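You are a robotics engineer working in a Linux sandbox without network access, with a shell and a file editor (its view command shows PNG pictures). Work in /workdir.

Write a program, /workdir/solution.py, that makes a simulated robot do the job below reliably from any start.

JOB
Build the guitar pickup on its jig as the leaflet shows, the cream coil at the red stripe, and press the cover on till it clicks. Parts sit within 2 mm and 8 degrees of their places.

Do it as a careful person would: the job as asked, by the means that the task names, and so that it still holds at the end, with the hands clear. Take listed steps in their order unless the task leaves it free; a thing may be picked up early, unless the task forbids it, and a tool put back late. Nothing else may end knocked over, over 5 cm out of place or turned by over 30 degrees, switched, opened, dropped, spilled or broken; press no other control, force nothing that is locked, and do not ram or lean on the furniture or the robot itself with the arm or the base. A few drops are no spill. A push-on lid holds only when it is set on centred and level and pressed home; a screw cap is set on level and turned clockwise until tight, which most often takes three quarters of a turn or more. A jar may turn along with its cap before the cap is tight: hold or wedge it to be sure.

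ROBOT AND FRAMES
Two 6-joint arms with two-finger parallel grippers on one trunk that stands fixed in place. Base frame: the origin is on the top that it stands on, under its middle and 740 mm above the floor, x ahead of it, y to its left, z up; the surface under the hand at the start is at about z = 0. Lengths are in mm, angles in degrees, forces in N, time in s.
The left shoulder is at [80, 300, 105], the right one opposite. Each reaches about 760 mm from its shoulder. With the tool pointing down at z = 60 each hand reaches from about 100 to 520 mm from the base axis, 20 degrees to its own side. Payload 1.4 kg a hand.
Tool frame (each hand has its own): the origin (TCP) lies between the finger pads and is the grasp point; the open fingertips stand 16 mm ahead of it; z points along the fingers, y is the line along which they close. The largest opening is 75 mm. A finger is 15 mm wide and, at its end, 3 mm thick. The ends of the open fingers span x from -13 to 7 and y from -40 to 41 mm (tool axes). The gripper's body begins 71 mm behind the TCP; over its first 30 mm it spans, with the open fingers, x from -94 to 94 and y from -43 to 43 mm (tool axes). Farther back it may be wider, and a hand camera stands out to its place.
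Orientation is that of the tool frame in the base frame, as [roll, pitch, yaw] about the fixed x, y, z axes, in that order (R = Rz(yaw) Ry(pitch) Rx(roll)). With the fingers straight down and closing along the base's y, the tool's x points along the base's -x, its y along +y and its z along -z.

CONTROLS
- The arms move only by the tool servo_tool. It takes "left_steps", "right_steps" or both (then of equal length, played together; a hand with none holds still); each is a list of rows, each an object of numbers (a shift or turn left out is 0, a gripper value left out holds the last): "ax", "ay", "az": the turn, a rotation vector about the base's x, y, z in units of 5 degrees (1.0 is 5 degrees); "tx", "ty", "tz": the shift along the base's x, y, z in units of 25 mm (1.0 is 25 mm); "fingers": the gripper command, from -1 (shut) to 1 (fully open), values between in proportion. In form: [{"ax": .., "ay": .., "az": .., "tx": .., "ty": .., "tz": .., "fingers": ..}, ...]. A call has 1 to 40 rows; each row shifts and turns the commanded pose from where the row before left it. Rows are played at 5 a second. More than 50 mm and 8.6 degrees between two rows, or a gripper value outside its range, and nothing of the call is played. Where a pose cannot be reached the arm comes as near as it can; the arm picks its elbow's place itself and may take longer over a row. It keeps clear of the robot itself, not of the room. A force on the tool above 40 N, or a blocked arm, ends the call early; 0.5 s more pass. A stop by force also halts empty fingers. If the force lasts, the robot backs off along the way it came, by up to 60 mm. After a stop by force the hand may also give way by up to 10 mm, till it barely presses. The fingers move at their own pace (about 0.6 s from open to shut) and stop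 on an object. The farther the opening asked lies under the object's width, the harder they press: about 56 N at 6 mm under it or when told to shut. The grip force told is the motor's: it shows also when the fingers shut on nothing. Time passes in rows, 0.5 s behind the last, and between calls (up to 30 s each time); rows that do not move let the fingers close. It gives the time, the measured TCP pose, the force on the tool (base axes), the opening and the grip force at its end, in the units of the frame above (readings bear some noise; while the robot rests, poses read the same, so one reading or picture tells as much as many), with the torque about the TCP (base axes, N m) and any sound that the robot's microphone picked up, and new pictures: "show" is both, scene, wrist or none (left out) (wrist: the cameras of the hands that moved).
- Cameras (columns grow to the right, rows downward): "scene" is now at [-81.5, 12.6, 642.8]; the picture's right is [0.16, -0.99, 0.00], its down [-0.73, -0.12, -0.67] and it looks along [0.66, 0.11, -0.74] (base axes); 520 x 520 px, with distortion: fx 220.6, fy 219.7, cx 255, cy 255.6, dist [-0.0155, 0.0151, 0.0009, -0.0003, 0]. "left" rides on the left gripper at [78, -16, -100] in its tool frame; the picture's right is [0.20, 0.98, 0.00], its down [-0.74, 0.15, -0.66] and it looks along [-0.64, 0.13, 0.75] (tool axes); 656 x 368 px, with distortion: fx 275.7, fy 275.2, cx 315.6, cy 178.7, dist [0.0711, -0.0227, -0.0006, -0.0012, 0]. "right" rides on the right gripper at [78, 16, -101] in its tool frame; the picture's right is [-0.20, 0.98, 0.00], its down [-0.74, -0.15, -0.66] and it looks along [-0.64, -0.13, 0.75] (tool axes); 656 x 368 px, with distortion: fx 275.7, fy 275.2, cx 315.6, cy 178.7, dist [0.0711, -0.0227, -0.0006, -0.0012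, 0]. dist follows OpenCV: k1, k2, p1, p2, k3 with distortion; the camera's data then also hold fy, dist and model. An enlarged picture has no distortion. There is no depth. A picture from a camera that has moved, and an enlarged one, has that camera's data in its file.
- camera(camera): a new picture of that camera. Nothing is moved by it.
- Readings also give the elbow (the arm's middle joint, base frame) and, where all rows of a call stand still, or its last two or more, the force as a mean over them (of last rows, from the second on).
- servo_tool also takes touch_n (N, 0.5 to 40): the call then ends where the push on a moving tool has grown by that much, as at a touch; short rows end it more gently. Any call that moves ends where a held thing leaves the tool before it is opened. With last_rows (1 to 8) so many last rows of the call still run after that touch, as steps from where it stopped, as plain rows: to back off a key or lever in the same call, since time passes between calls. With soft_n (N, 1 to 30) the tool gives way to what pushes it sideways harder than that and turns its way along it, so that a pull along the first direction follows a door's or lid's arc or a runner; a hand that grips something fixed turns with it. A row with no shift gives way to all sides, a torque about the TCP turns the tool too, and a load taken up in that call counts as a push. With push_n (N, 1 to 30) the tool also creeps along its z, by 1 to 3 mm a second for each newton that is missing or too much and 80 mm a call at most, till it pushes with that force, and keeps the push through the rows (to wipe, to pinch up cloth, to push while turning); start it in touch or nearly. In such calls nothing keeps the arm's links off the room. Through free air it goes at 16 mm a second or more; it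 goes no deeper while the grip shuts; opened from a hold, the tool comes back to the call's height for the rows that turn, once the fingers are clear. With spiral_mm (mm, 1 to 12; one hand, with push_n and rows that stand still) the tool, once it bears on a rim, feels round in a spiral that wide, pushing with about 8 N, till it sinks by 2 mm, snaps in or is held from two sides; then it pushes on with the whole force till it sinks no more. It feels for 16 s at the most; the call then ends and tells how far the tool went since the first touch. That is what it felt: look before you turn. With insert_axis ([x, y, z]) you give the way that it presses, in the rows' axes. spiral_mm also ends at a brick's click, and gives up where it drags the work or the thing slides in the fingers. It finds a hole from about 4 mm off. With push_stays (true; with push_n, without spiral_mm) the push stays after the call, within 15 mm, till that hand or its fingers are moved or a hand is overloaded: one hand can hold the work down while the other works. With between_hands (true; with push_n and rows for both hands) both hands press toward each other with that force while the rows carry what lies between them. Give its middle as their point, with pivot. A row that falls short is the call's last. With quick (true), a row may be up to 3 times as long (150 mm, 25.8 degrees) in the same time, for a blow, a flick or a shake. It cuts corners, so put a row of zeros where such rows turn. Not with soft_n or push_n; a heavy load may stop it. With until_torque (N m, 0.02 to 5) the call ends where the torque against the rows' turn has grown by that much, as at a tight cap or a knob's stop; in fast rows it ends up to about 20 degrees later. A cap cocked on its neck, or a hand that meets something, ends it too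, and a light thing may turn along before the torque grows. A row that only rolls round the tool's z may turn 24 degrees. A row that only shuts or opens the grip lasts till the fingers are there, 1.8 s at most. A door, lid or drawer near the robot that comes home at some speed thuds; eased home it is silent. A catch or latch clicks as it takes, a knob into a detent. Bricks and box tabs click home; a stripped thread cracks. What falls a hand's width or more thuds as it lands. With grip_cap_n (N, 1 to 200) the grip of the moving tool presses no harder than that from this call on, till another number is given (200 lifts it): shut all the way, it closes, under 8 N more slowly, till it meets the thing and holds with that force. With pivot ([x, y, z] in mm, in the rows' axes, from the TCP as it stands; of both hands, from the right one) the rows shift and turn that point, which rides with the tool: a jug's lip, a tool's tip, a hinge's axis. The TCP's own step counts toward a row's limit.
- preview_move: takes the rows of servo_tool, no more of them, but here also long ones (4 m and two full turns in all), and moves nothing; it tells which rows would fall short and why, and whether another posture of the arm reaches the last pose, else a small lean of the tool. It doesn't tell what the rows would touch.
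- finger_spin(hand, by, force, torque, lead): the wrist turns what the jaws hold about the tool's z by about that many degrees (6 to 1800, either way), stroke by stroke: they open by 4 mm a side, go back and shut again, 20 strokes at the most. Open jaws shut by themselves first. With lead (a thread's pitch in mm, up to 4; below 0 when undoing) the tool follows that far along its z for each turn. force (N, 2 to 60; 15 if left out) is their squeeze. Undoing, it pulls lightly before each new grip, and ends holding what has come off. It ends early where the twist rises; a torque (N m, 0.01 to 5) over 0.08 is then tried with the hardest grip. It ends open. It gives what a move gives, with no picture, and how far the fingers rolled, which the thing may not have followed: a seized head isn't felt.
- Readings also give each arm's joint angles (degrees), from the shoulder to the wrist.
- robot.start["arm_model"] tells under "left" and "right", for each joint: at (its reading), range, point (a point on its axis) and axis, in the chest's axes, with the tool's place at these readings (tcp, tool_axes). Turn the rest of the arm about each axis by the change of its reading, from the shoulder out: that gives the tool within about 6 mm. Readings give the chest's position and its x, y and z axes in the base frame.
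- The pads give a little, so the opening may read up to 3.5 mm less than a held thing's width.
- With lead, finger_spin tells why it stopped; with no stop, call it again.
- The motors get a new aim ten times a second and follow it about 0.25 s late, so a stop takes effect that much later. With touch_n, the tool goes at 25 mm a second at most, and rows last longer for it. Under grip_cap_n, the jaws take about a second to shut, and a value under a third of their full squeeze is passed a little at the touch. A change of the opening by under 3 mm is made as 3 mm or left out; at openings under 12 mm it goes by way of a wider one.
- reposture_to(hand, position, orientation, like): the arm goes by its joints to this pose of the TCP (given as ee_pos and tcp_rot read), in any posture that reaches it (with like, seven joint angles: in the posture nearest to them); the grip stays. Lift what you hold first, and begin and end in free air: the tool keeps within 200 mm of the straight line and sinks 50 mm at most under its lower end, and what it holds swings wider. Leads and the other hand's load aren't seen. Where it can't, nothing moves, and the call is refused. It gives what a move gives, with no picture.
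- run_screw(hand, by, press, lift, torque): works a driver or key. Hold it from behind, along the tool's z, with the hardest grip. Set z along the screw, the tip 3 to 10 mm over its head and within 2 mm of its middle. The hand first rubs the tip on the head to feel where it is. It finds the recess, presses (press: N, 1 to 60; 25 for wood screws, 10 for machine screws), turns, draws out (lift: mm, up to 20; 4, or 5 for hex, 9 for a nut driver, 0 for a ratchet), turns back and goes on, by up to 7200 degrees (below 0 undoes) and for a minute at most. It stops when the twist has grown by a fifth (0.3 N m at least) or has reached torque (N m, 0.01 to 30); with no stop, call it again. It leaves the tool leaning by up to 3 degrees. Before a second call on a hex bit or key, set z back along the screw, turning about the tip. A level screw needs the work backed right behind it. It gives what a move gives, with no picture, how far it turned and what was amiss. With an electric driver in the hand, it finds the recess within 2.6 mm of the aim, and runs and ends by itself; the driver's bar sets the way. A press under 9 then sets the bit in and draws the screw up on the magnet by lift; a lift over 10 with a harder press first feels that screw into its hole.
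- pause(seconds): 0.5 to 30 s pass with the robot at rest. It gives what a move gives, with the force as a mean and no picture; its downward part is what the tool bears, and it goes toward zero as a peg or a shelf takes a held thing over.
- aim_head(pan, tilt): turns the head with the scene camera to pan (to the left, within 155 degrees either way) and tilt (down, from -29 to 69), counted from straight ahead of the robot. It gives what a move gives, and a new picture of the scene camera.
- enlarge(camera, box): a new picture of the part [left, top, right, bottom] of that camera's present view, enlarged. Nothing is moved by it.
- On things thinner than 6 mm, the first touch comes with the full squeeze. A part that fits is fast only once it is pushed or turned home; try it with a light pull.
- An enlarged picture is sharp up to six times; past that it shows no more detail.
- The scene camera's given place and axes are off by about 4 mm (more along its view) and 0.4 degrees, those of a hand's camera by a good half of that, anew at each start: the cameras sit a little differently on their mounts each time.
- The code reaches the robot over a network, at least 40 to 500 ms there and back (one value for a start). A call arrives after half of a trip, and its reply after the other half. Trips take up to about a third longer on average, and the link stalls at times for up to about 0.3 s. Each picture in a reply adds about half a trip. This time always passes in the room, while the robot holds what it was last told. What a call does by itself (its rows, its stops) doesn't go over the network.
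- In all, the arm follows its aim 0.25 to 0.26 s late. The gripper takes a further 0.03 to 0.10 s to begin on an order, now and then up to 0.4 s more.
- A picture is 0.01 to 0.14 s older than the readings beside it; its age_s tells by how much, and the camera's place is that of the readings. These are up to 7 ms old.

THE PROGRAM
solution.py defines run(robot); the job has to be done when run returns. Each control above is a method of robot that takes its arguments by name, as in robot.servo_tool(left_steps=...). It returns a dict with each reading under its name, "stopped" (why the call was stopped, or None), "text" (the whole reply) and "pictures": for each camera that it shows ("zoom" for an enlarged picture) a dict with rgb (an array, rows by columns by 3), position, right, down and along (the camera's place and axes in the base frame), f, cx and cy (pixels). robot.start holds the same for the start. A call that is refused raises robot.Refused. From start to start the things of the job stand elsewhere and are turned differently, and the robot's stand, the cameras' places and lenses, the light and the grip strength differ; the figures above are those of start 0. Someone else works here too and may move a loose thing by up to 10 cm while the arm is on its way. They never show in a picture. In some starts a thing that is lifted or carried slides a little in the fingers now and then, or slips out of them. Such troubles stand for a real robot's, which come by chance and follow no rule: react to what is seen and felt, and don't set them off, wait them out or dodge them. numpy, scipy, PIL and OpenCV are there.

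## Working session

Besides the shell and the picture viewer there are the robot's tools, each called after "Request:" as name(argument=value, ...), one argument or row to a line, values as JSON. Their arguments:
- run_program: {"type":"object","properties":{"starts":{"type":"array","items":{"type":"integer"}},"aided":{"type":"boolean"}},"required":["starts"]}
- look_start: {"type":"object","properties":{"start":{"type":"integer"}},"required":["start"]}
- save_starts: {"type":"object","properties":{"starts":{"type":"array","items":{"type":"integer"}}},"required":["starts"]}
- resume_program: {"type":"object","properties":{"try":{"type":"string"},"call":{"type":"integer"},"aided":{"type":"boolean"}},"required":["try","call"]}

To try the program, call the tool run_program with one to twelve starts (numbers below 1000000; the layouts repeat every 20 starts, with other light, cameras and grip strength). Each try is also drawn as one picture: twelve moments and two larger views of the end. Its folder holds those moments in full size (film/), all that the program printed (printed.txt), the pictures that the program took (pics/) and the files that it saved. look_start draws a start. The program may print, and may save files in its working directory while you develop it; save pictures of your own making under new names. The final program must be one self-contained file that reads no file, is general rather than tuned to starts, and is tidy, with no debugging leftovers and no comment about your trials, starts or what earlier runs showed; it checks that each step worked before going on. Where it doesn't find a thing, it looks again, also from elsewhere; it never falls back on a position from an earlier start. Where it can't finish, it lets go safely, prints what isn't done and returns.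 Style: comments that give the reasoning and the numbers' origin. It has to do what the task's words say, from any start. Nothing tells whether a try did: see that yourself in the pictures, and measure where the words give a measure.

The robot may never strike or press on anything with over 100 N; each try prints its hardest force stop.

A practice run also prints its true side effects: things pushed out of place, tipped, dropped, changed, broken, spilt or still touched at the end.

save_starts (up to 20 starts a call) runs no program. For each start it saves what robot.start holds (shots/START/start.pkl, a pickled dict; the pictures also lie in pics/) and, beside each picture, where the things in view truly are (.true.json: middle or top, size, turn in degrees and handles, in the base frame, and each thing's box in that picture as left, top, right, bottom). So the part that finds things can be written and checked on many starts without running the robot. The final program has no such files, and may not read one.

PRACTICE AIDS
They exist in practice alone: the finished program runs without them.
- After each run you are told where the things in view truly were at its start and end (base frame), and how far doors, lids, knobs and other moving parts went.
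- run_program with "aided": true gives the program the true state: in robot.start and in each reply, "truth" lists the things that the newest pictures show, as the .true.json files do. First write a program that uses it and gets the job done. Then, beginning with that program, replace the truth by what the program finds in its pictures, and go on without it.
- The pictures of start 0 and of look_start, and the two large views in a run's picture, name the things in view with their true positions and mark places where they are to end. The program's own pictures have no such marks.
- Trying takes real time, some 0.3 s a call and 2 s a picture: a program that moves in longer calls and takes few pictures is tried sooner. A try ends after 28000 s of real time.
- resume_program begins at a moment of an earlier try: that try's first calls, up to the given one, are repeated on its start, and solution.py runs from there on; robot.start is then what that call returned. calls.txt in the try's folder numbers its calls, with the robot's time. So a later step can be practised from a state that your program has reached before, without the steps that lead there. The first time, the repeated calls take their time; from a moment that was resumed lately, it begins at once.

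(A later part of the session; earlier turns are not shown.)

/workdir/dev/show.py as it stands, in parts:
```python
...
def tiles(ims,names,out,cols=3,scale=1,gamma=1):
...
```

View /workdir/pics/t.png

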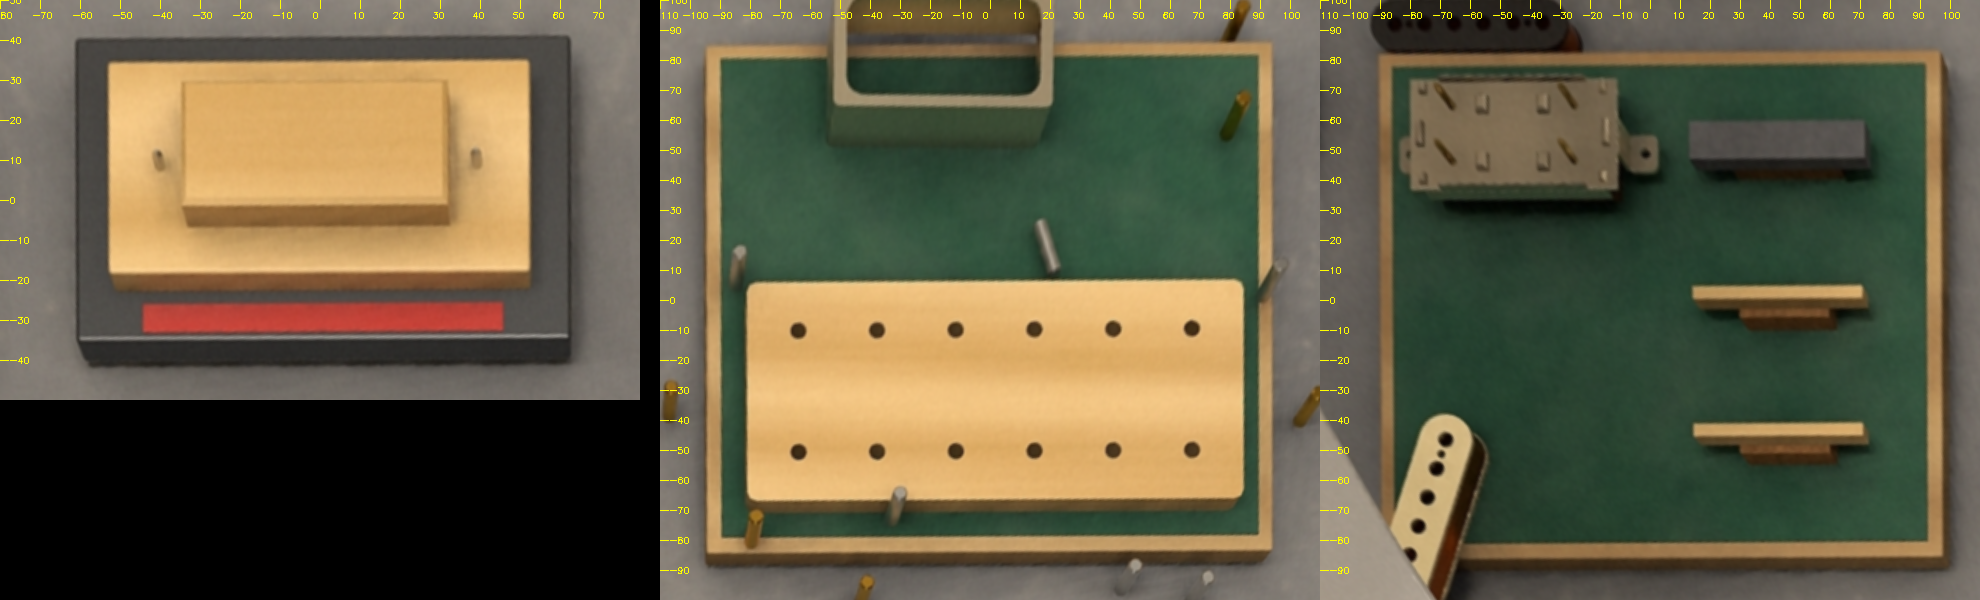

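```bash
cd /workdir; ls; ls dev dev/src runs; cat dev/src/a_geom.py
```

```text
dev
pics
runs
shots
solution.py
start0
tile.py
dev:
__pycache__
k0.py
kin0.py
lib.py
m0.py
plot.py
show.py
src

dev/src:
a_geom.py
c_view.py

runs:
002_start0
003_start0
003_start1
003_start2
003_start3
003_start4
003_start5
003_start6
003_start7
003_start8
003_start9
004_start10
004_start11
004_start12
004_start13
004_start14
004_start15
004_start16
004_start17
004_start18
004_start19
005_start0
006_start0
006_start21
007_start0
007_start21
008_start0
008_start21
009_start0
009_start21
010_start3
010_start6
011_start3
011_start6
import itertools

import cv2
import numpy as np
from scipy.spatial.transform import Rotation

EX, EY, EZ = np.eye(3)


# ---------------------------------------------------------------- poses (4 x 4, mm and degrees)

def turn(w):
    """Rotation matrix of a rotation vector given in degrees."""
    return cv2.Rodrigues(np.radians(np.asarray(w, float)))[0]


def turn_of(R):
    return Rotation.from_matrix(R).as_rotvec(degrees=True)


def pose(R=None, p=(0, 0, 0)):
    T = np.eye(4)
    if R is not None:
        T[:3, :3] = R
    T[:3, 3] = p
    return T


def at(x=0.0, y=0.0, z=0.0, yaw=0.0):
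    return pose(turn([0, 0, yaw]), (x, y, z))


def inv(T):
    return pose(T[:3, :3].T, -T[:3, :3].T @ T[:3, 3])


def carry(T, X):
    return np.asarray(X, float) @ T[:3, :3].T + T[:3, 3]


def nudged(T, d):
    """T shifted by d[:3] and turned about its own origin by d[3:], in the parent's axes."""
    return pose(turn(d[3:]) @ T[:3, :3], T[:3, 3] + d[:3])


def offset(A, B):
    """The nudge that takes pose B to pose A."""
    return np.r_[A[:3, 3] - B[:3, 3], turn_of(A[:3, :3] @ B[:3, :3].T)]


def norm(v):
    return np.linalg.norm(v, axis=-1)


def unit(v):
    v = np.asarray(v, float)
    return v / np.maximum(norm(v)[..., None], 1e-12)


def angle(u, v):
    return float(np.degrees(np.arccos(np.clip(unit(u) @ unit(v), -1, 1))))


def yaw_of(T):
    return float(np.degrees(np.arctan2(T[1, 0], T[0, 0])))


# ---------------------------------------------------------------- shapes

def rect(length, width, z, r=0.0, x=0.0, y=0.0, n=5):
    """Level outline of a rectangle with corners of radius r, anticlockwise."""
    out = []
    for k, (sx, sy) in enumerate(((1, 1), (-1, 1), (-1, -1), (1, -1))):
        for a in np.radians(90 * k + (np.linspace(0, 90, n) if r else np.zeros(1))):
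            out.append((x + sx * (length / 2 - r) + r * np.cos(a), y + sy * (width / 2 - r) + r * np.sin(a), z))
    return np.array(out)


def circle(r, z, x=0.0, y=0.0, n=20):
    a = np.arange(n) * 2 * np.pi / n
    return np.c_[x + r * np.cos(a), y + r * np.sin(a), np.full(n, z)]


def stadium(length, width, z, n=13):
    a = np.radians(np.linspace(-90, 90, n))
    half = np.c_[(length - width) / 2 + width / 2 * np.cos(a), width / 2 * np.sin(a), np.full(n, z)]
    return np.r_[half, half * [-1, -1, 1]]


class Shape:
    """Convex solids (which hide things and are kept clear of) and points along visible edges.

    An edge point has its place, its direction, the normals of the two faces that meet there, a
    weight, and whether the edge is smooth: a smooth edge shows only as part of the outline."""

    def __init__(self, step):
        self.step, self.solids, self.corners = step, [], []
        self.edges = np.zeros((0, 14))

    def _edge(self, a, b, n1, n2, weight, smooth):
        length = norm(b - a)
        n = max(1, int(length / self.step + 0.47))
        X = a + (np.arange(n)[:, None] + 0.5) / n * (b - a)
        rest = np.r_[unit(b - a), n1, n2, weight * min(1.0, length / self.step), smooth]
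        self.edges = np.r_[self.edges, np.c_[X, np.tile(rest, (n, 1))]]

    def body(self, *rings, weight=1.0, solid=True, skip=()):
        """A convex body through level outlines, lowest first; rings in skip show no edge."""
        n = len(rings[0])
        sides = []
        for lo, hi in zip(rings, rings[1:]):
            sides.append(unit(np.cross(np.roll(hi, -1, 0) - lo, hi - np.roll(lo, -1, 0))))
        faces = [np.tile(-EZ, (n, 1))] + sides + [np.tile(EZ, (n, 1))]
        for k, ring in enumerate(rings if weight else ()):
            for i in range(n):
                if k not in skip:
                    n1, n2 = faces[k][i], faces[k + 1][i]
                    self._edge(ring[i], ring[(i + 1) % n], n1, n2, weight, n1 @ n2 > 0.9)
                if k and norm(ring[i] - rings[k - 1][i]) > 2:
                    n1, n2 = faces[k][i - 1], faces[k][i]
                    self._edge(rings[k - 1][i], ring[i], n1, n2, weight, n1 @ n2 > 0.8)
        if solid:
            A = np.vstack(sides + [-EZ, EZ])
            V = np.vstack(rings)
            self.solids.append((A, (A @ V.T).max(1), (V.max(0) + V.min(0)) / 2, norm(np.ptp(V, axis=0)) / 2))
            self.corners.append(V)
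        return self

    def block(self, length, width, z0, z1, x=0.0, y=0.0, **how):
        return self.body(rect(length, width, z0, x=x, y=y), rect(length, width, z1, x=x, y=y), **how)

    def mark(self, ring, normal=EZ, weight=1.0):
        """A closed line on a face: a hole's rim or a painted patch."""
        for a, b in zip(ring, np.roll(ring, -1, 0)):
            self._edge(a, b, normal, normal, weight, False)
        return self

    def gap(self, X):
        """Distance of points from the solids, below 0 inside (too small off edges and corners)."""
        return np.min([(X @ A.T - b).max(1) for A, b, _, _ in self.solids], axis=0)

    def hides(self, eye, X, margin):
        """Which points lie behind a solid, as seen from the eye; the solids are grown by margin."""
        D = X - eye
        hidden = np.zeros(len(X), bool)
        reach = norm(D)
        for A, b, middle, radius in self.solids:
            along = D @ (middle - eye) / reach
            near = np.flatnonzero(norm(middle - eye) ** 2 - along ** 2 < (radius + 2 + margin) ** 2)
            if len(near):
                rate = D[near] @ A.T
                rate[np.abs(rate) < 1e-9] = 1e-9
                t = (b + margin - A @ eye) / rate
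                enter = np.where(rate < 0, t, 0).max(1)
                hidden[near] |= enter < np.where(rate > 0, t, 1).min(1).clip(None, 1)
        return hidden
```

```bash
cd /workdir; cat dev/src/c_view.py; cat dev/lib.py; cat dev/kin0.py; cat dev/show.py
```

```text
# ---------------------------------------------------------------- pictures

class View:
    """A picture without distortion and the camera's pose T (x right, y down, z along the view)."""

    def __init__(self, picture):
        self.f, self.c = picture["f"], np.array([picture["cx"], picture["cy"]], float)
        rgb = np.ascontiguousarray(picture["rgb"], np.uint8)
        if picture.get("dist") is not None:
            K = np.array([[self.f, 0, self.c[0]], [0, picture["fy"], self.c[1]], [0, 0, 1]])
            square = K.copy()
            square[1, 1] = self.f
            maps = cv2.initUndistortRectifyMap(K, np.asarray(picture["dist"], float), None, square,
                                               rgb.shape[1::-1], cv2.CV_32FC1)
            rgb = cv2.remap(rgb, *maps, cv2.INTER_CUBIC, borderMode=cv2.BORDER_REPLICATE)
        self.rgb = rgb
        self.size = np.array(rgb.shape[1::-1])
        self.image = cv2.GaussianBlur(rgb.astype(np.float32), (0, 0), 0.7)
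        axes = np.array([picture["right"], picture["down"], picture["along"]], float).T
        self.told = pose(Rotation.from_matrix(axes).as_matrix(), picture["position"])
        self.T = self.told.copy()
        self.maps = {}

    def pixel(self, X):
        Y = (np.asarray(X, float) - self.T[:3, 3]) @ self.T[:3, :3]
        return self.c + self.f * Y[..., :2] / np.maximum(Y[..., 2:], 1.0)

    def ray(self, uv):
        d = (np.asarray(uv, float) - self.c) / self.f
        return np.concatenate([d, np.ones_like(d[..., :1])], -1) @ self.T[:3, :3].T

    def on_level(self, uv, z):
        d = self.ray(uv)
        return self.T[:3, 3] + d * ((z - self.T[2, 3]) / d[..., 2])[..., None]

    def holds(self, uv, border=3):
        return np.all((uv >= border) & (uv < self.size - border), axis=-1)

    def scale(self, X):
        """Pixels to the millimetre at that place."""
        return self.f / max(1.0, (X - self.T[:3, 3]) @ self.T[:3, 2])

    def colours(self, uv, image=None):
        uv = np.asarray(uv, np.float32)
        flat = uv.reshape(-1, 2)
        pad = np.zeros((-len(flat) % 512, 2), np.float32)
        out = cv2.remap(self.image if image is None else image, np.r_[flat, pad].reshape(-1, 512, 2), None,
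                        cv2.INTER_LINEAR, borderMode=cv2.BORDER_REPLICATE)
        return out.reshape(len(flat) + len(pad), -1)[:len(flat)].reshape(uv.shape[:-1] + (-1,))

    def edge_maps(self, shrink):
        """For eight directions: how clearly (0 to 1) an edge crosses it at each pixel."""
        if shrink not in self.maps:
            small = cv2.resize(self.image, None, fx=1 / shrink, fy=1 / shrink, interpolation=cv2.INTER_AREA)
            light = cv2.GaussianBlur(small, (0, 0), 1.5).mean(2) + DARK
            gx, gy = (cv2.Sobel(small, cv2.CV_32F, k, 1 - k) / 8 for k in (1, 0))
            xx, xy, yy = (cv2.GaussianBlur((a * b).mean(2), (0, 0), 0.6) / light ** 2
                          for a, b in ((gx, gx), (gx, gy), (gy, gy)))
            out = []
            for a in np.arange(8) * np.pi / 8:
                across = np.cos(2 * a) * (xx - yy) + 2 * np.sin(2 * a) * xy
                out.append(np.maximum(across, 0) / (xx + yy + CLEAR_EDGE ** 2))
            self.maps[shrink] = np.array(out, np.float32)
        return self.maps[shrink]


DARK = 30.0          # grey levels added to the brightness that contrast is divided by: shadows are grainy
FAINT_EDGE = 0.008   # contrast per pixel that the grain alone seldom reaches
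CLEAR_EDGE = 0.025   # contrast per pixel from which an edge counts in full


def seen_edges(view, shape, T, screens=(), most=700):
    """Edge points of the shape at pose T that the view can show: (rows, pixels, normals in the picture).

    screens are (shape, pose, margin) of other things that may stand in the way."""
    E = shape.edges
    eye = carry(inv(T), view.T[:3, 3])
    ray = unit(eye - E[:, :3])
    a, b = (ray * E[:, 6:9]).sum(1), (ray * E[:, 9:12]).sum(1)
    rows = np.flatnonzero(np.where(E[:, 13] > 0, a * b < 0, np.maximum(a, b) > 0.1))
    X = carry(T, E[rows, :3])
    keep = view.holds(view.pixel(X)) & ((X - view.T[:3, 3]) @ view.T[:3, 2] > 20)
    rows = rows[keep]
    if len(rows) > most:
        rows = rows[np.linspace(0, len(rows) - 1, most).astype(int)]
    rows = rows[~shape.hides(eye, E[rows, :3], -0.08)]
    X = carry(T, E[rows, :3])
    for other, place, margin in screens:
        back = inv(place)
        keep = ~other.hides(carry(back, view.T[:3, 3]), carry(back, X), margin)
        rows, X = rows[keep], X[keep]
    uv = view.pixel(X)
    along = view.pixel(X + 0.2 * E[rows, 3:6] @ T[:3, :3].T) - uv
    return rows, uv, unit(along)[:, ::-1] * [1, -1]


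def edges_near(view, uv, normal, reach):
    """The three best edges within reach pixels along each normal: (distances, clearness 0 to 1)."""
    s = np.arange(-np.ceil(reach) - 2, np.ceil(reach) + 2.1)
    side = normal[:, ::-1] * [1, -1]
    P = uv[:, None, None] + s[None, :, None, None] * normal[:, None, None] \
        + np.array([-1.3, 0, 1.3])[None, None, :, None] * side[:, None, None]
    line = view.colours(P).mean(2)
    slope = norm(line[:, 2:] - line[:, :-2]) / (2 * 3 ** 0.5)
    lo, mid, hi = slope[:, :-2], slope[:, 1:-1], slope[:, 2:]
    contrast = mid / (line[:, 2:-2].mean(2) + DARK)
    clear = np.where((mid >= lo) & (mid > hi) & (contrast > FAINT_EDGE),
                     contrast ** 2 / (contrast ** 2 + CLEAR_EDGE ** 2), 0)
    where = s[2:-2] + 0.5 * (lo - hi) / np.minimum(lo - 2 * mid + hi, -1e-6)
    best = np.argsort(-clear * np.exp(-0.5 * (s[2:-2] / reach) ** 2), axis=1)[:, :3]
    return np.take_along_axis(where, best, 1), np.take_along_axis(clear, best, 1)


def best_shift(view, uv, normal, weight, reach, shrink=2):
    """The shift in pixels, up to reach, that lays the edge points best on the picture's edges."""
    maps = view.edge_maps(shrink)
    r = int(np.ceil(reach / shrink))
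    maps = np.pad(maps, ((0, 0), (r + 1, r + 1), (r + 1, r + 1)))
    way = np.round(np.arctan2(normal[:, 1], normal[:, 0]) / (np.pi / 8)).astype(int) % 8
    total = np.zeros((2 * r + 1, 2 * r + 1), np.float32)
    for k, (u, v), w in zip(way, np.round((uv + 0.5) / shrink - 0.5).astype(int) + 1, weight):
        total += w * maps[k, v:v + 2 * r + 1, u:u + 2 * r + 1]
    s = np.arange(-r, r + 1) / r
    total = cv2.GaussianBlur(total, (0, 0), 0.7) * (1 - 0.12 * (s[None] ** 2 + s[:, None] ** 2))
    v, u = np.unravel_index(total.argmax(), total.shape)
    return np.array([u - r, v - r]) * float(shrink), total[v, u] / max(weight.sum(), 1e-6)


class Fit:
    """A fitted pose T, the share of its visible edges that the pictures confirm, and its covariance."""

    def __init__(self, T, share=0.0, count=0, cov=None):
        self.T, self.share, self.count = T, share, count
        self.cov = np.eye(6) * 1e4 if cov is None else cov


def spread(shift, tilt, yaw=None, height=None):
    """Covariance of a nudge from its standard deviations."""
    return np.diag(np.square([shift, shift, shift if height is None else height,
                              tilt, tilt, tilt if yaw is None else yaw])).astype(float)


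def settle(T, cov, gather, reaches, prior=None):
    """Gauss-Newton fit of the pose T to edges, held toward the prior pose with covariance cov.

    gather(T, reach) gives, per edge point, the slope of its place in the picture by the nudge of T,
    the distances and clearness of the edges near it, and its weight."""
    prior = T if prior is None else prior
    stiff = np.linalg.inv(cov)
    share, count, H = 0.0, 0, stiff
    for reach in reaches:
        found = gather(T, reach)
        if not found:
            return Fit(T)
        slope, where, clear, weight = (np.concatenate(part) for part in zip(*found))
        away, d = offset(T, prior), np.zeros(6)
        for width in (0.7 * reach, 0.5 * reach, 0.35 * reach, 0.35 * reach):
            miss = where - (slope @ d)[:, None]
            liking = clear / (1 + (miss / max(width, 0.6)) ** 2) ** 2
            pick = liking.argmax(1)[:, None]
            miss, liking = (np.take_along_axis(x, pick, 1)[:, 0] for x in (miss, liking))
            # Neighbouring points share their errors, so each counts as if good to 1.5 px only.
            w = weight * liking / max(1.5, width) ** 2
            H = (slope.T * w) @ slope + stiff
            d += np.linalg.solve(H, slope.T @ (w * miss) - stiff @ (away + d))
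        T = nudged(T, d)
        hit = (np.minimum(1, 2 * clear) * np.exp(-0.5 * (where - (slope @ d)[:, None]) ** 2 / 0.8 ** 2)).max(1)
        share, count = float(weight @ hit / weight.sum()), float(weight.sum())
    return Fit(T, share, count, np.linalg.inv(H))


def edge_terms(view, shape, T, screens, reach, pivot, sign):
    """One view's part of a fit; the nudge turns about pivot, and sign is -1 where it moves the camera."""
    rows, uv, normal = seen_edges(view, shape, T, screens)
    if len(rows) < 3:
        return []
    X = carry(T, shape.edges[rows, :3])
    Y = carry(inv(view.T), X)
    g = np.c_[normal, -(normal * Y[:, :2]).sum(1) / Y[:, 2]] * (view.f / Y[:, 2:]) @ view.T[:3, :3].T
    slope = sign * np.c_[g, np.radians(np.cross(X - pivot, g))]
    return [(slope, *edges_near(view, uv, normal, reach), shape.edges[rows, 12])]


def fit_thing(shape, T, cov, sights, reaches=(6, 4, 2.5, 2), prior=None):
    """Pose of a thing from sights, which are (view, screens) with the cameras' poses known."""
    def gather(T, reach):
        return [term for view, screens in sights
                for term in edge_terms(view, shape, T, screens, reach, T[:3, 3], 1)]
    return settle(T, cov, gather, reaches, prior)


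def fit_mount(views, T, cov, marks, screens_at, reaches=(6, 4, 2.5, 2), prior=None):
    """Pose T of what carries the views' camera, from marks: (shape, pose) of things that stand still."""
    links = [inv(T) @ view.T for view in views]

    def gather(T, reach):
        out = []
        for view, link in zip(views, links):
            view.T = T @ link
            for shape, place in marks:
                out += edge_terms(view, shape, place, screens_at(T, shape), reach, T[:3, 3], -1)
        return out
    fit = settle(T, cov, gather, reaches, prior)
    for view, link in zip(views, links):
        view.T = fit.T @ link
    return fit


def slid(view, T, shift, level=False):
    """Pose T moved so that it shows shift pixels off: at its height (level) or at its depth."""
    p = T[:3, 3]
    uv = view.pixel(p) + shift
    q = view.on_level(uv, p[2]) if level else view.T[:3, 3] + view.ray(uv) * view.f / view.scale(p)
    return pose(T[:3, :3], q)
import glob,os,pickle,json,time,sys
_d=os.path.dirname(os.path.abspath(__file__))
for _f in sorted(glob.glob(_d+'/src/*.py')): exec(compile(open(_f).read(),_f,'exec'))
np.set_printoptions(precision=2,suppress=True,linewidth=170)
sys.path.insert(0,_d)
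from show import tiles
def loadpic(f):
    p=json.load(open(f[:-4]+'.json'));p['rgb']=cv2.imread(f)[...,::-1];return p
def draw(view,items,up=1,gamma=.75,im=None):
    if im is None:
        im=cv2.resize(view.rgb,None,fx=up,fy=up,interpolation=cv2.INTER_CUBIC);im=(255*(im/255.)**gamma).astype(np.uint8)
    C=[(0,255,0),(255,0,255),(0,255,255),(255,255,0),(255,80,0),(80,120,255)]
    for k,it in enumerate(items):
        rows,uv,n=seen_edges(view,it[0],it[1],it[2] if len(it)>2 else (),most=3000)
        for u,v in np.round((uv+.5)*up-.5).astype(int): im[v,u]=C[k%6]; im[v,min(u+1,im.shape[1]-1)]=C[k%6]
    return im
import numpy as np, time, pickle
from scipy.spatial.transform import Rotation as Rot
np.set_printoptions(precision=2,suppress=True,linewidth=170)
J=[0,1,3,4,5,6]
def rv(w):
    return Rot.from_rotvec(w).as_matrix()
def lg(R): return Rot.from_matrix(R).as_rotvec()
def pose(R=np.eye(3),p=(0,0,0)):
    T=np.eye(4);T[:3,:3]=R;T[:3,3]=p;return T
def down(yaw): return Rot.from_euler("xyz",[180,0,180+yaw],degrees=True).as_matrix()
class Arm:
    def __init__(s,robot,h,start=None):
        s.robot=robot;s.h=h;S=start or robot.start
        m=S['arm_model'][h]
        s.ax=np.array(m['axis'])[J];s.ax/=np.linalg.norm(s.ax,axis=1)[:,None]
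        s.pt=np.array(m['point'])[J]+[0,0,105];s.q0=np.array(m['at'])[J];s.lim=np.array(m['range'])[J]
        s.T0=pose(Rot.from_matrix(np.array(m['tool_axes']).T).as_matrix(),np.array(m['tcp'])+[0,0,105])
        s.read(S);s.cmd=s.T.copy();s.log=[]
    def fk(s,q,jac=False):
        T=np.eye(4);A=[];P=[]
        for k in range(6):
            A.append(T[:3,:3]@s.ax[k]);P.append(T[:3,:3]@s.pt[k]+T[:3,3])
            R=rv(s.ax[k]*np.radians(q[k]-s.q0[k]));T=T@pose(R,s.pt[k]-R@s.pt[k])
        T=T@s.T0
        if not jac:return T
        A=np.array(A);return T,np.vstack([np.cross(A,T[:3,3]-np.array(P)).T,A.T])*np.pi/180
    def ik(s,T,q):
        q=np.array(q,float)
        for i in range(30):
            F,Jc=s.fk(q,True);e=np.r_[T[:3,3]-F[:3,3],lg(T[:3,:3]@F[:3,:3].T)]
            d=np.linalg.solve(Jc,e);q+=d*min(1,20/max(1e-9,abs(d).max()))
            if abs(d).max()<1e-4:break
        return q
    def read(s,r):
        s.T=pose(Rot.from_euler('xyz',r[s.h+'_tcp_rot'],degrees=True).as_matrix(),r[s.h+'_ee_pos'])
        s.q=s.ik(s.T,np.array(r[s.h+'_joint angles'])[J]);s.r=r
    def rows(s,T,n,fingers=None):
        d=T[:3,3]-s.cmd[:3,3];w=np.degrees(lg(T[:3,:3]@s.cmd[:3,:3].T))
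        if n is None: n=int(max(1,np.ceil(np.linalg.norm(d)/30),np.ceil(np.linalg.norm(w)/7)))
        row=dict(tx=d[0]/25/n,ty=d[1]/25/n,tz=d[2]/25/n,ax=w[0]/5/n,ay=w[1]/5/n,az=w[2]/5/n)
        if fingers is not None: row['fingers']=fingers
        s.cmd=T.copy();return [row]*n
    def go(s,T,n=None,hold=0,fingers=None,**kw):
        r=s.robot.servo_tool(**{s.h+'_steps':s.rows(T,n,fingers)+[{}]*hold},**kw);s.read(r);return r
    def err(s): return s.q-s.ik(s.cmd,s.q)
def cam_of(p):
    return pose(np.array([p['right'],p['down'],p['along']]).T,p['position'])
def moveq(a,q1,fingers=None):
    q0=a.ik(a.cmd,a.q);n=int(max(2,abs(q1-q0).sum()/6,np.linalg.norm(a.fk(q1)[:3,3]-a.cmd[:3,3])/25))
    rows=[]
    for k in range(1,n+1): rows+=a.rows(a.fk(q0+(q1-q0)*k/n),1,fingers)
    for i in range(0,len(rows),40):
        r=a.robot.servo_tool(**{a.h+'_steps':rows[i:i+40]});a.read(r)
        assert not r['stopped'],r['stopped']
def solve(a,T):
    b=np.degrees(np.arctan2(T[1,3]-a.pt[0][1],T[0,3]-60))*a.ax[0][2]
    for q5 in (0,-90,90):
        try:q=a.ik(T,[b,20,90,60,90,q5])
        except Exception: continue
        if np.all(q>a.lim[:,0]+2) and np.all(q<a.lim[:,1]-2) and abs(a.fk(q)-T).max()<.01: return q
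def look(a,X,yaw,lean,d,out,name,v=95,half=100,fingers=None):
    rb=a.robot;p=rb.start['pictures'][a.h]
    TC=np.linalg.inv(pose(Rot.from_euler('xyz',rb.start[a.h+'_tcp_rot'],degrees=True).as_matrix(),rb.start[a.h+'_ee_pos']))@cam_of(p)
    ray=np.array([0,(v-p['cy'])/p['f'],1]);ray=TC[:3,:3]@ray/np.linalg.norm(ray)*d+TC[:3,3]
    R=down(yaw)@rv(np.radians([0,-lean,0]));T=pose(R,np.array(X)-R@ray)
    q=solve(a,T)
    if q is None or T[2,3]<45: out.append(dict(name=name,fail=T[:3,3]));return
    if np.linalg.norm(T[:3,3]-a.T[:3,3])>0:
        qa=a.ik(a.cmd,a.q);qa[1]-=5;qb=q.copy();qb[1]-=5
        moveq(a,qa,fingers);moveq(a,qb)
    moveq(a,q)
    r=rb.enlarge(camera=a.h,box=[int(p['cx']-half),int(v-half*.56),int(p['cx']+half),int(v+half*.56)])
    out.append(dict(name=name,h=a.h,q=a.q.copy(),T=a.T.copy(),pic=r['pictures']['zoom']))
import pickle,sys,numpy as np,cv2
def tiles(ims,names,out,cols=3,scale=1,gamma=1):
    ims=[cv2.resize(i,None,fx=scale,fy=scale,interpolation=cv2.INTER_AREA if scale<1 else cv2.INTER_CUBIC) for i in ims]
    h=max(i.shape[0] for i in ims);w=max(i.shape[1] for i in ims)
    o=np.zeros((h*((len(ims)+cols-1)//cols),w*cols,3),np.uint8)
    for k,i in enumerate(ims):
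        i=(255*(i/255.)**gamma).astype(np.uint8).copy()
        if names: cv2.putText(i,str(names[k]),(3,12),0,.42,(255,255,0),1)
        o[k//cols*h:k//cols*h+i.shape[0],k%cols*w:k%cols*w+i.shape[1]]=i
    cv2.imwrite(out,o[...,::-1])
if __name__=='__main__':
    D=[d for d in pickle.load(open(sys.argv[1],'rb')) if 'pic' in d and any(d['name'].startswith(k) for k in sys.argv[2].split(','))]
    tiles([d['pic']['rgb'] for d in D],[d['name'] for d in D],sys.argv[3],int(sys.argv[4]),float(sys.argv[5]),float(sys.argv[6]) if len(sys.argv)>6 else 1)
```

```bash
cd /workdir; python3 - <<'E'
import pickle
for f in ['runs/010_start6/out.pkl','runs/010_start3/out.pkl','runs/011_start6/out.pkl']:
    D=pickle.load(open(f,'rb'))
    print(f,[(d['name'] if 'pic' in d else d['name']+'!') for d in D])
E
python3 dev/show.py runs/010_start6/out.pkl plate /workdir/pics/t.png 3 0.8 0.8; ls pics | head -50; cat solution.py
```

```text
runs/010_start6/out.pkl ['plate_0_0', 'plate_0_45', 'plate_-90_0', 'plate_-90_45', 'plate_70_40!', 'plate_-140_40!', 'plate_-45_50', 'cream_0_0!', 'cream_0_45!', 'cream_-90_0!', 'cream_-90_45!', 'cream_70_40!', 'cream_-140_40!', 'cream_-45_50!', 'black_0_0', 'black_0_45', 'black_-90_0', 'black_-90_45', 'black_70_40!', 'black_-140_40!', 'black_-45_50!', 'jig_0_0!', 'jig_0_45', 'jig_-90_0!', 'jig_-90_45', 'jig_70_40!', 'jig_-140_40!', 'jig_-45_50', 'leaf_-130_60', 'leaf_-130_150', 'leaf_-60_60', 'leaf_-60_150', 'leaf_10_60', 'leaf_10_150', 'leaf_80_60', 'leaf_80_150', 'cover_0_0', 'cover_0_45', 'cover_90_0', 'cover_90_45!', 'cover_-70_40', 'gold_0_0', 'gold_0_45', 'gold_90_0', 'gold_90_45!', 'silver_0_0!', 'silver_0_45!', 'silver_90_0!', 'silver_90_45!', 'rack_0_0', 'rack_0_45', 'rack_90_0', 'rack_90_45!']
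runs/010_start3/out.pkl ['cream_0_0!', 'cream_0_45!', 'cream_-90_0!', 'cream_-90_45!', 'cream_70_40!', 'cream_-140_40!', 'cream_-45_50!', 'black_0_0!', 'black_0_45!', 'black_-90_0!', 'black_-90_45!', 'black_70_40!', 'black_-140_40!', 'black_-45_50!', 'cover_0_0', 'cover_0_45', 'cover_90_0', 'cover_90_45!', 'cover_-70_40', 'gold_0_0', 'gold_0_45', 'gold_90_0', 'gold_90_45', 'silver_0_0', 'silver_0_45', 'silver_90_0', 'silver_90_45', 'rack_0_0', 'rack_0_45', 'rack_90_0', 'rack_90_45!']
runs/011_start6/out.pkl ['cream_0_0', 'cream_0_45', 'cream_-90_0', 'cream_-90_45', 'cream_-140_20', 'jig_0_0!', 'jig_-90_0!', 'mag_0_0', 'mag_0_45', 'mag_-90_0', 'mag_-90_45', 'mag_-140_20']
t.png
t2.png
import sys; sys.path.insert(0,'/workdir/dev')
from kin0 import *
def run(robot):
    out=[]
    T={t['name']:t for t in robot.start['truth']}
    L=Arm(robot,'left');R=Arm(robot,'right')
    bp=np.array(T['pickup baseplate']['centre']);jig=bp+[-50,-245,-8]
    three=bp[1]>150
    for name,X,a,half in (('cream',T['cream coil bobbin']['centre'],L,80),('black',T['black coil bobbin']['centre'],L,80),('jig',jig,L,135),('mag',bp+[-30,-85,-6],L,110)):
        if not three and name=='black':continue
        for yaw,lean in ((0,0),(0,45),(-90,0),(-90,45),(-140,20)):
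            if name in('jig','mag') and (three or (lean and name=='jig')):continue
            look(a,X,yaw,lean,175 if name!='jig' else 200,out,f'{name}_{yaw}_{lean}',half=half,v=80)
    if three:
        moveq(L,solve(L,pose(down(0),[300,60,135])))
        moveq(L,solve(L,pose(down(0)@rv(np.radians([0,-90,0])),[380,0,260])))
        for f in (1,0,-.8,-1):
            L.go(L.cmd,n=1,hold=5,fingers=f)
            for h in ('left',):
                r=robot.enlarge(camera=h,box=[186,70,446,216]);out.append(dict(name=f'fin_{f}',pic=r['pictures']['zoom'],T=L.T.copy(),w=L.r['left_grip_width']))
        r=robot.aim_head(pan=0,tilt=40);p=r['pictures']['scene']
        for f,roll in ((0,0),(0,-45),(0,-90),(-1,-90),(-1,0)):
            moveq(L,solve(L,pose(down(0)@rv(np.radians([0,-125,0]))@rv(np.radians([0,0,roll])),[380,0,360])),f)
            d=L.T[:3,3]-L.T[:3,2]*25-p['position'];c=[p['cx']+p['f']*d@p['right']/(d@p['along']),p['cy']+p['f']*d@p['down']/(d@p['along'])]
            r=robot.enlarge(camera='scene',box=[int(c[0]-38),int(c[1]-38),int(c[0]+38),int(c[1]+38)]);out.append(dict(name=f'sfin_{f}_{roll}',pic=r['pictures']['zoom'],T=L.T.copy(),w=L.r['left_grip_width']))
            pickle.dump(out,open('out.pkl','wb'))
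    pickle.dump(out,open('out.pkl','wb'))
```

View /workdir/pics/t.png

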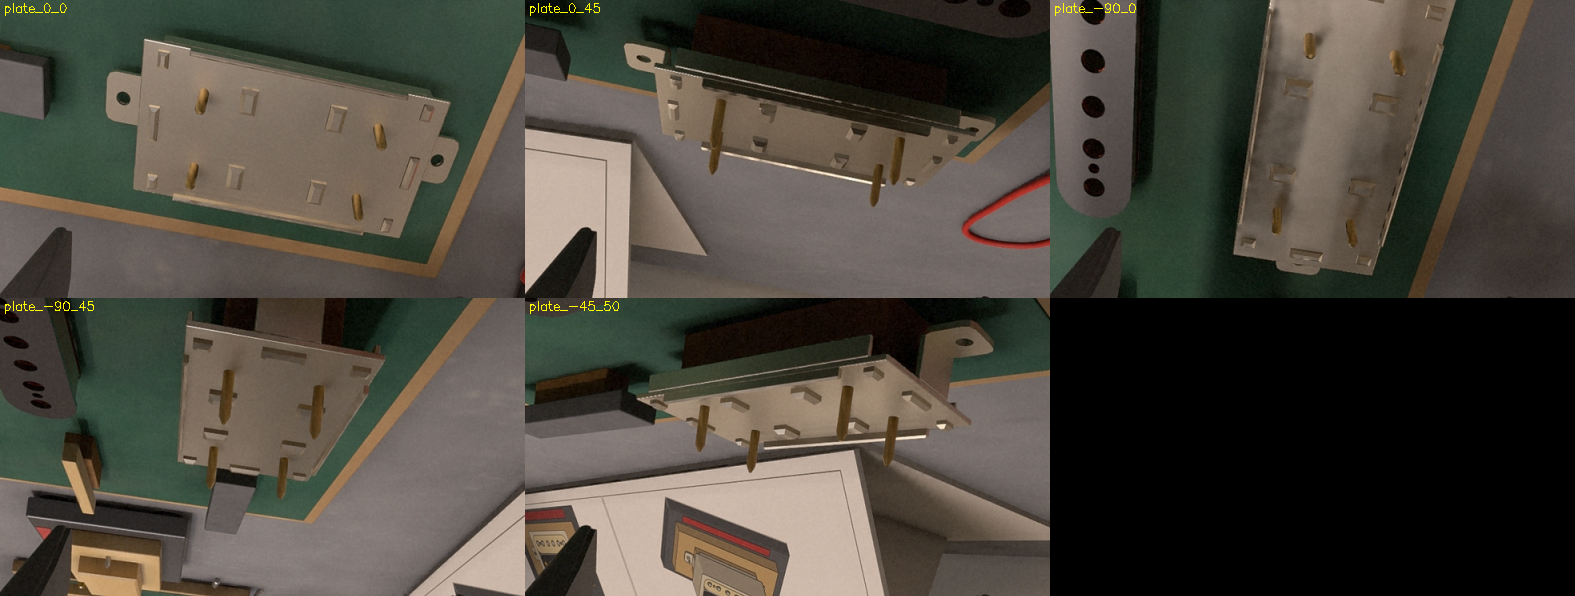

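```bash
cd /workdir; python3 - <<'E'
import pickle,sys,cv2,numpy as np
sys.path.insert(0,'dev')
from show import tiles
D={d['name']:d for d in pickle.load(open('runs/010_start6/out.pkl','rb')) if 'pic' in d}
ims=[D['plate_0_0']['pic']['rgb'][20:330,110:600],D['plate_-45_50']['pic']['rgb'][0:310,110:600],D['plate_0_45']['pic']['rgb'][0:310,110:600],D['plate_-90_45']['pic']['rgb'][0:310,110:600]]
tiles(ims,None,'pics/t.png',2,2,0.7)
E
```

```text
(no output)
```

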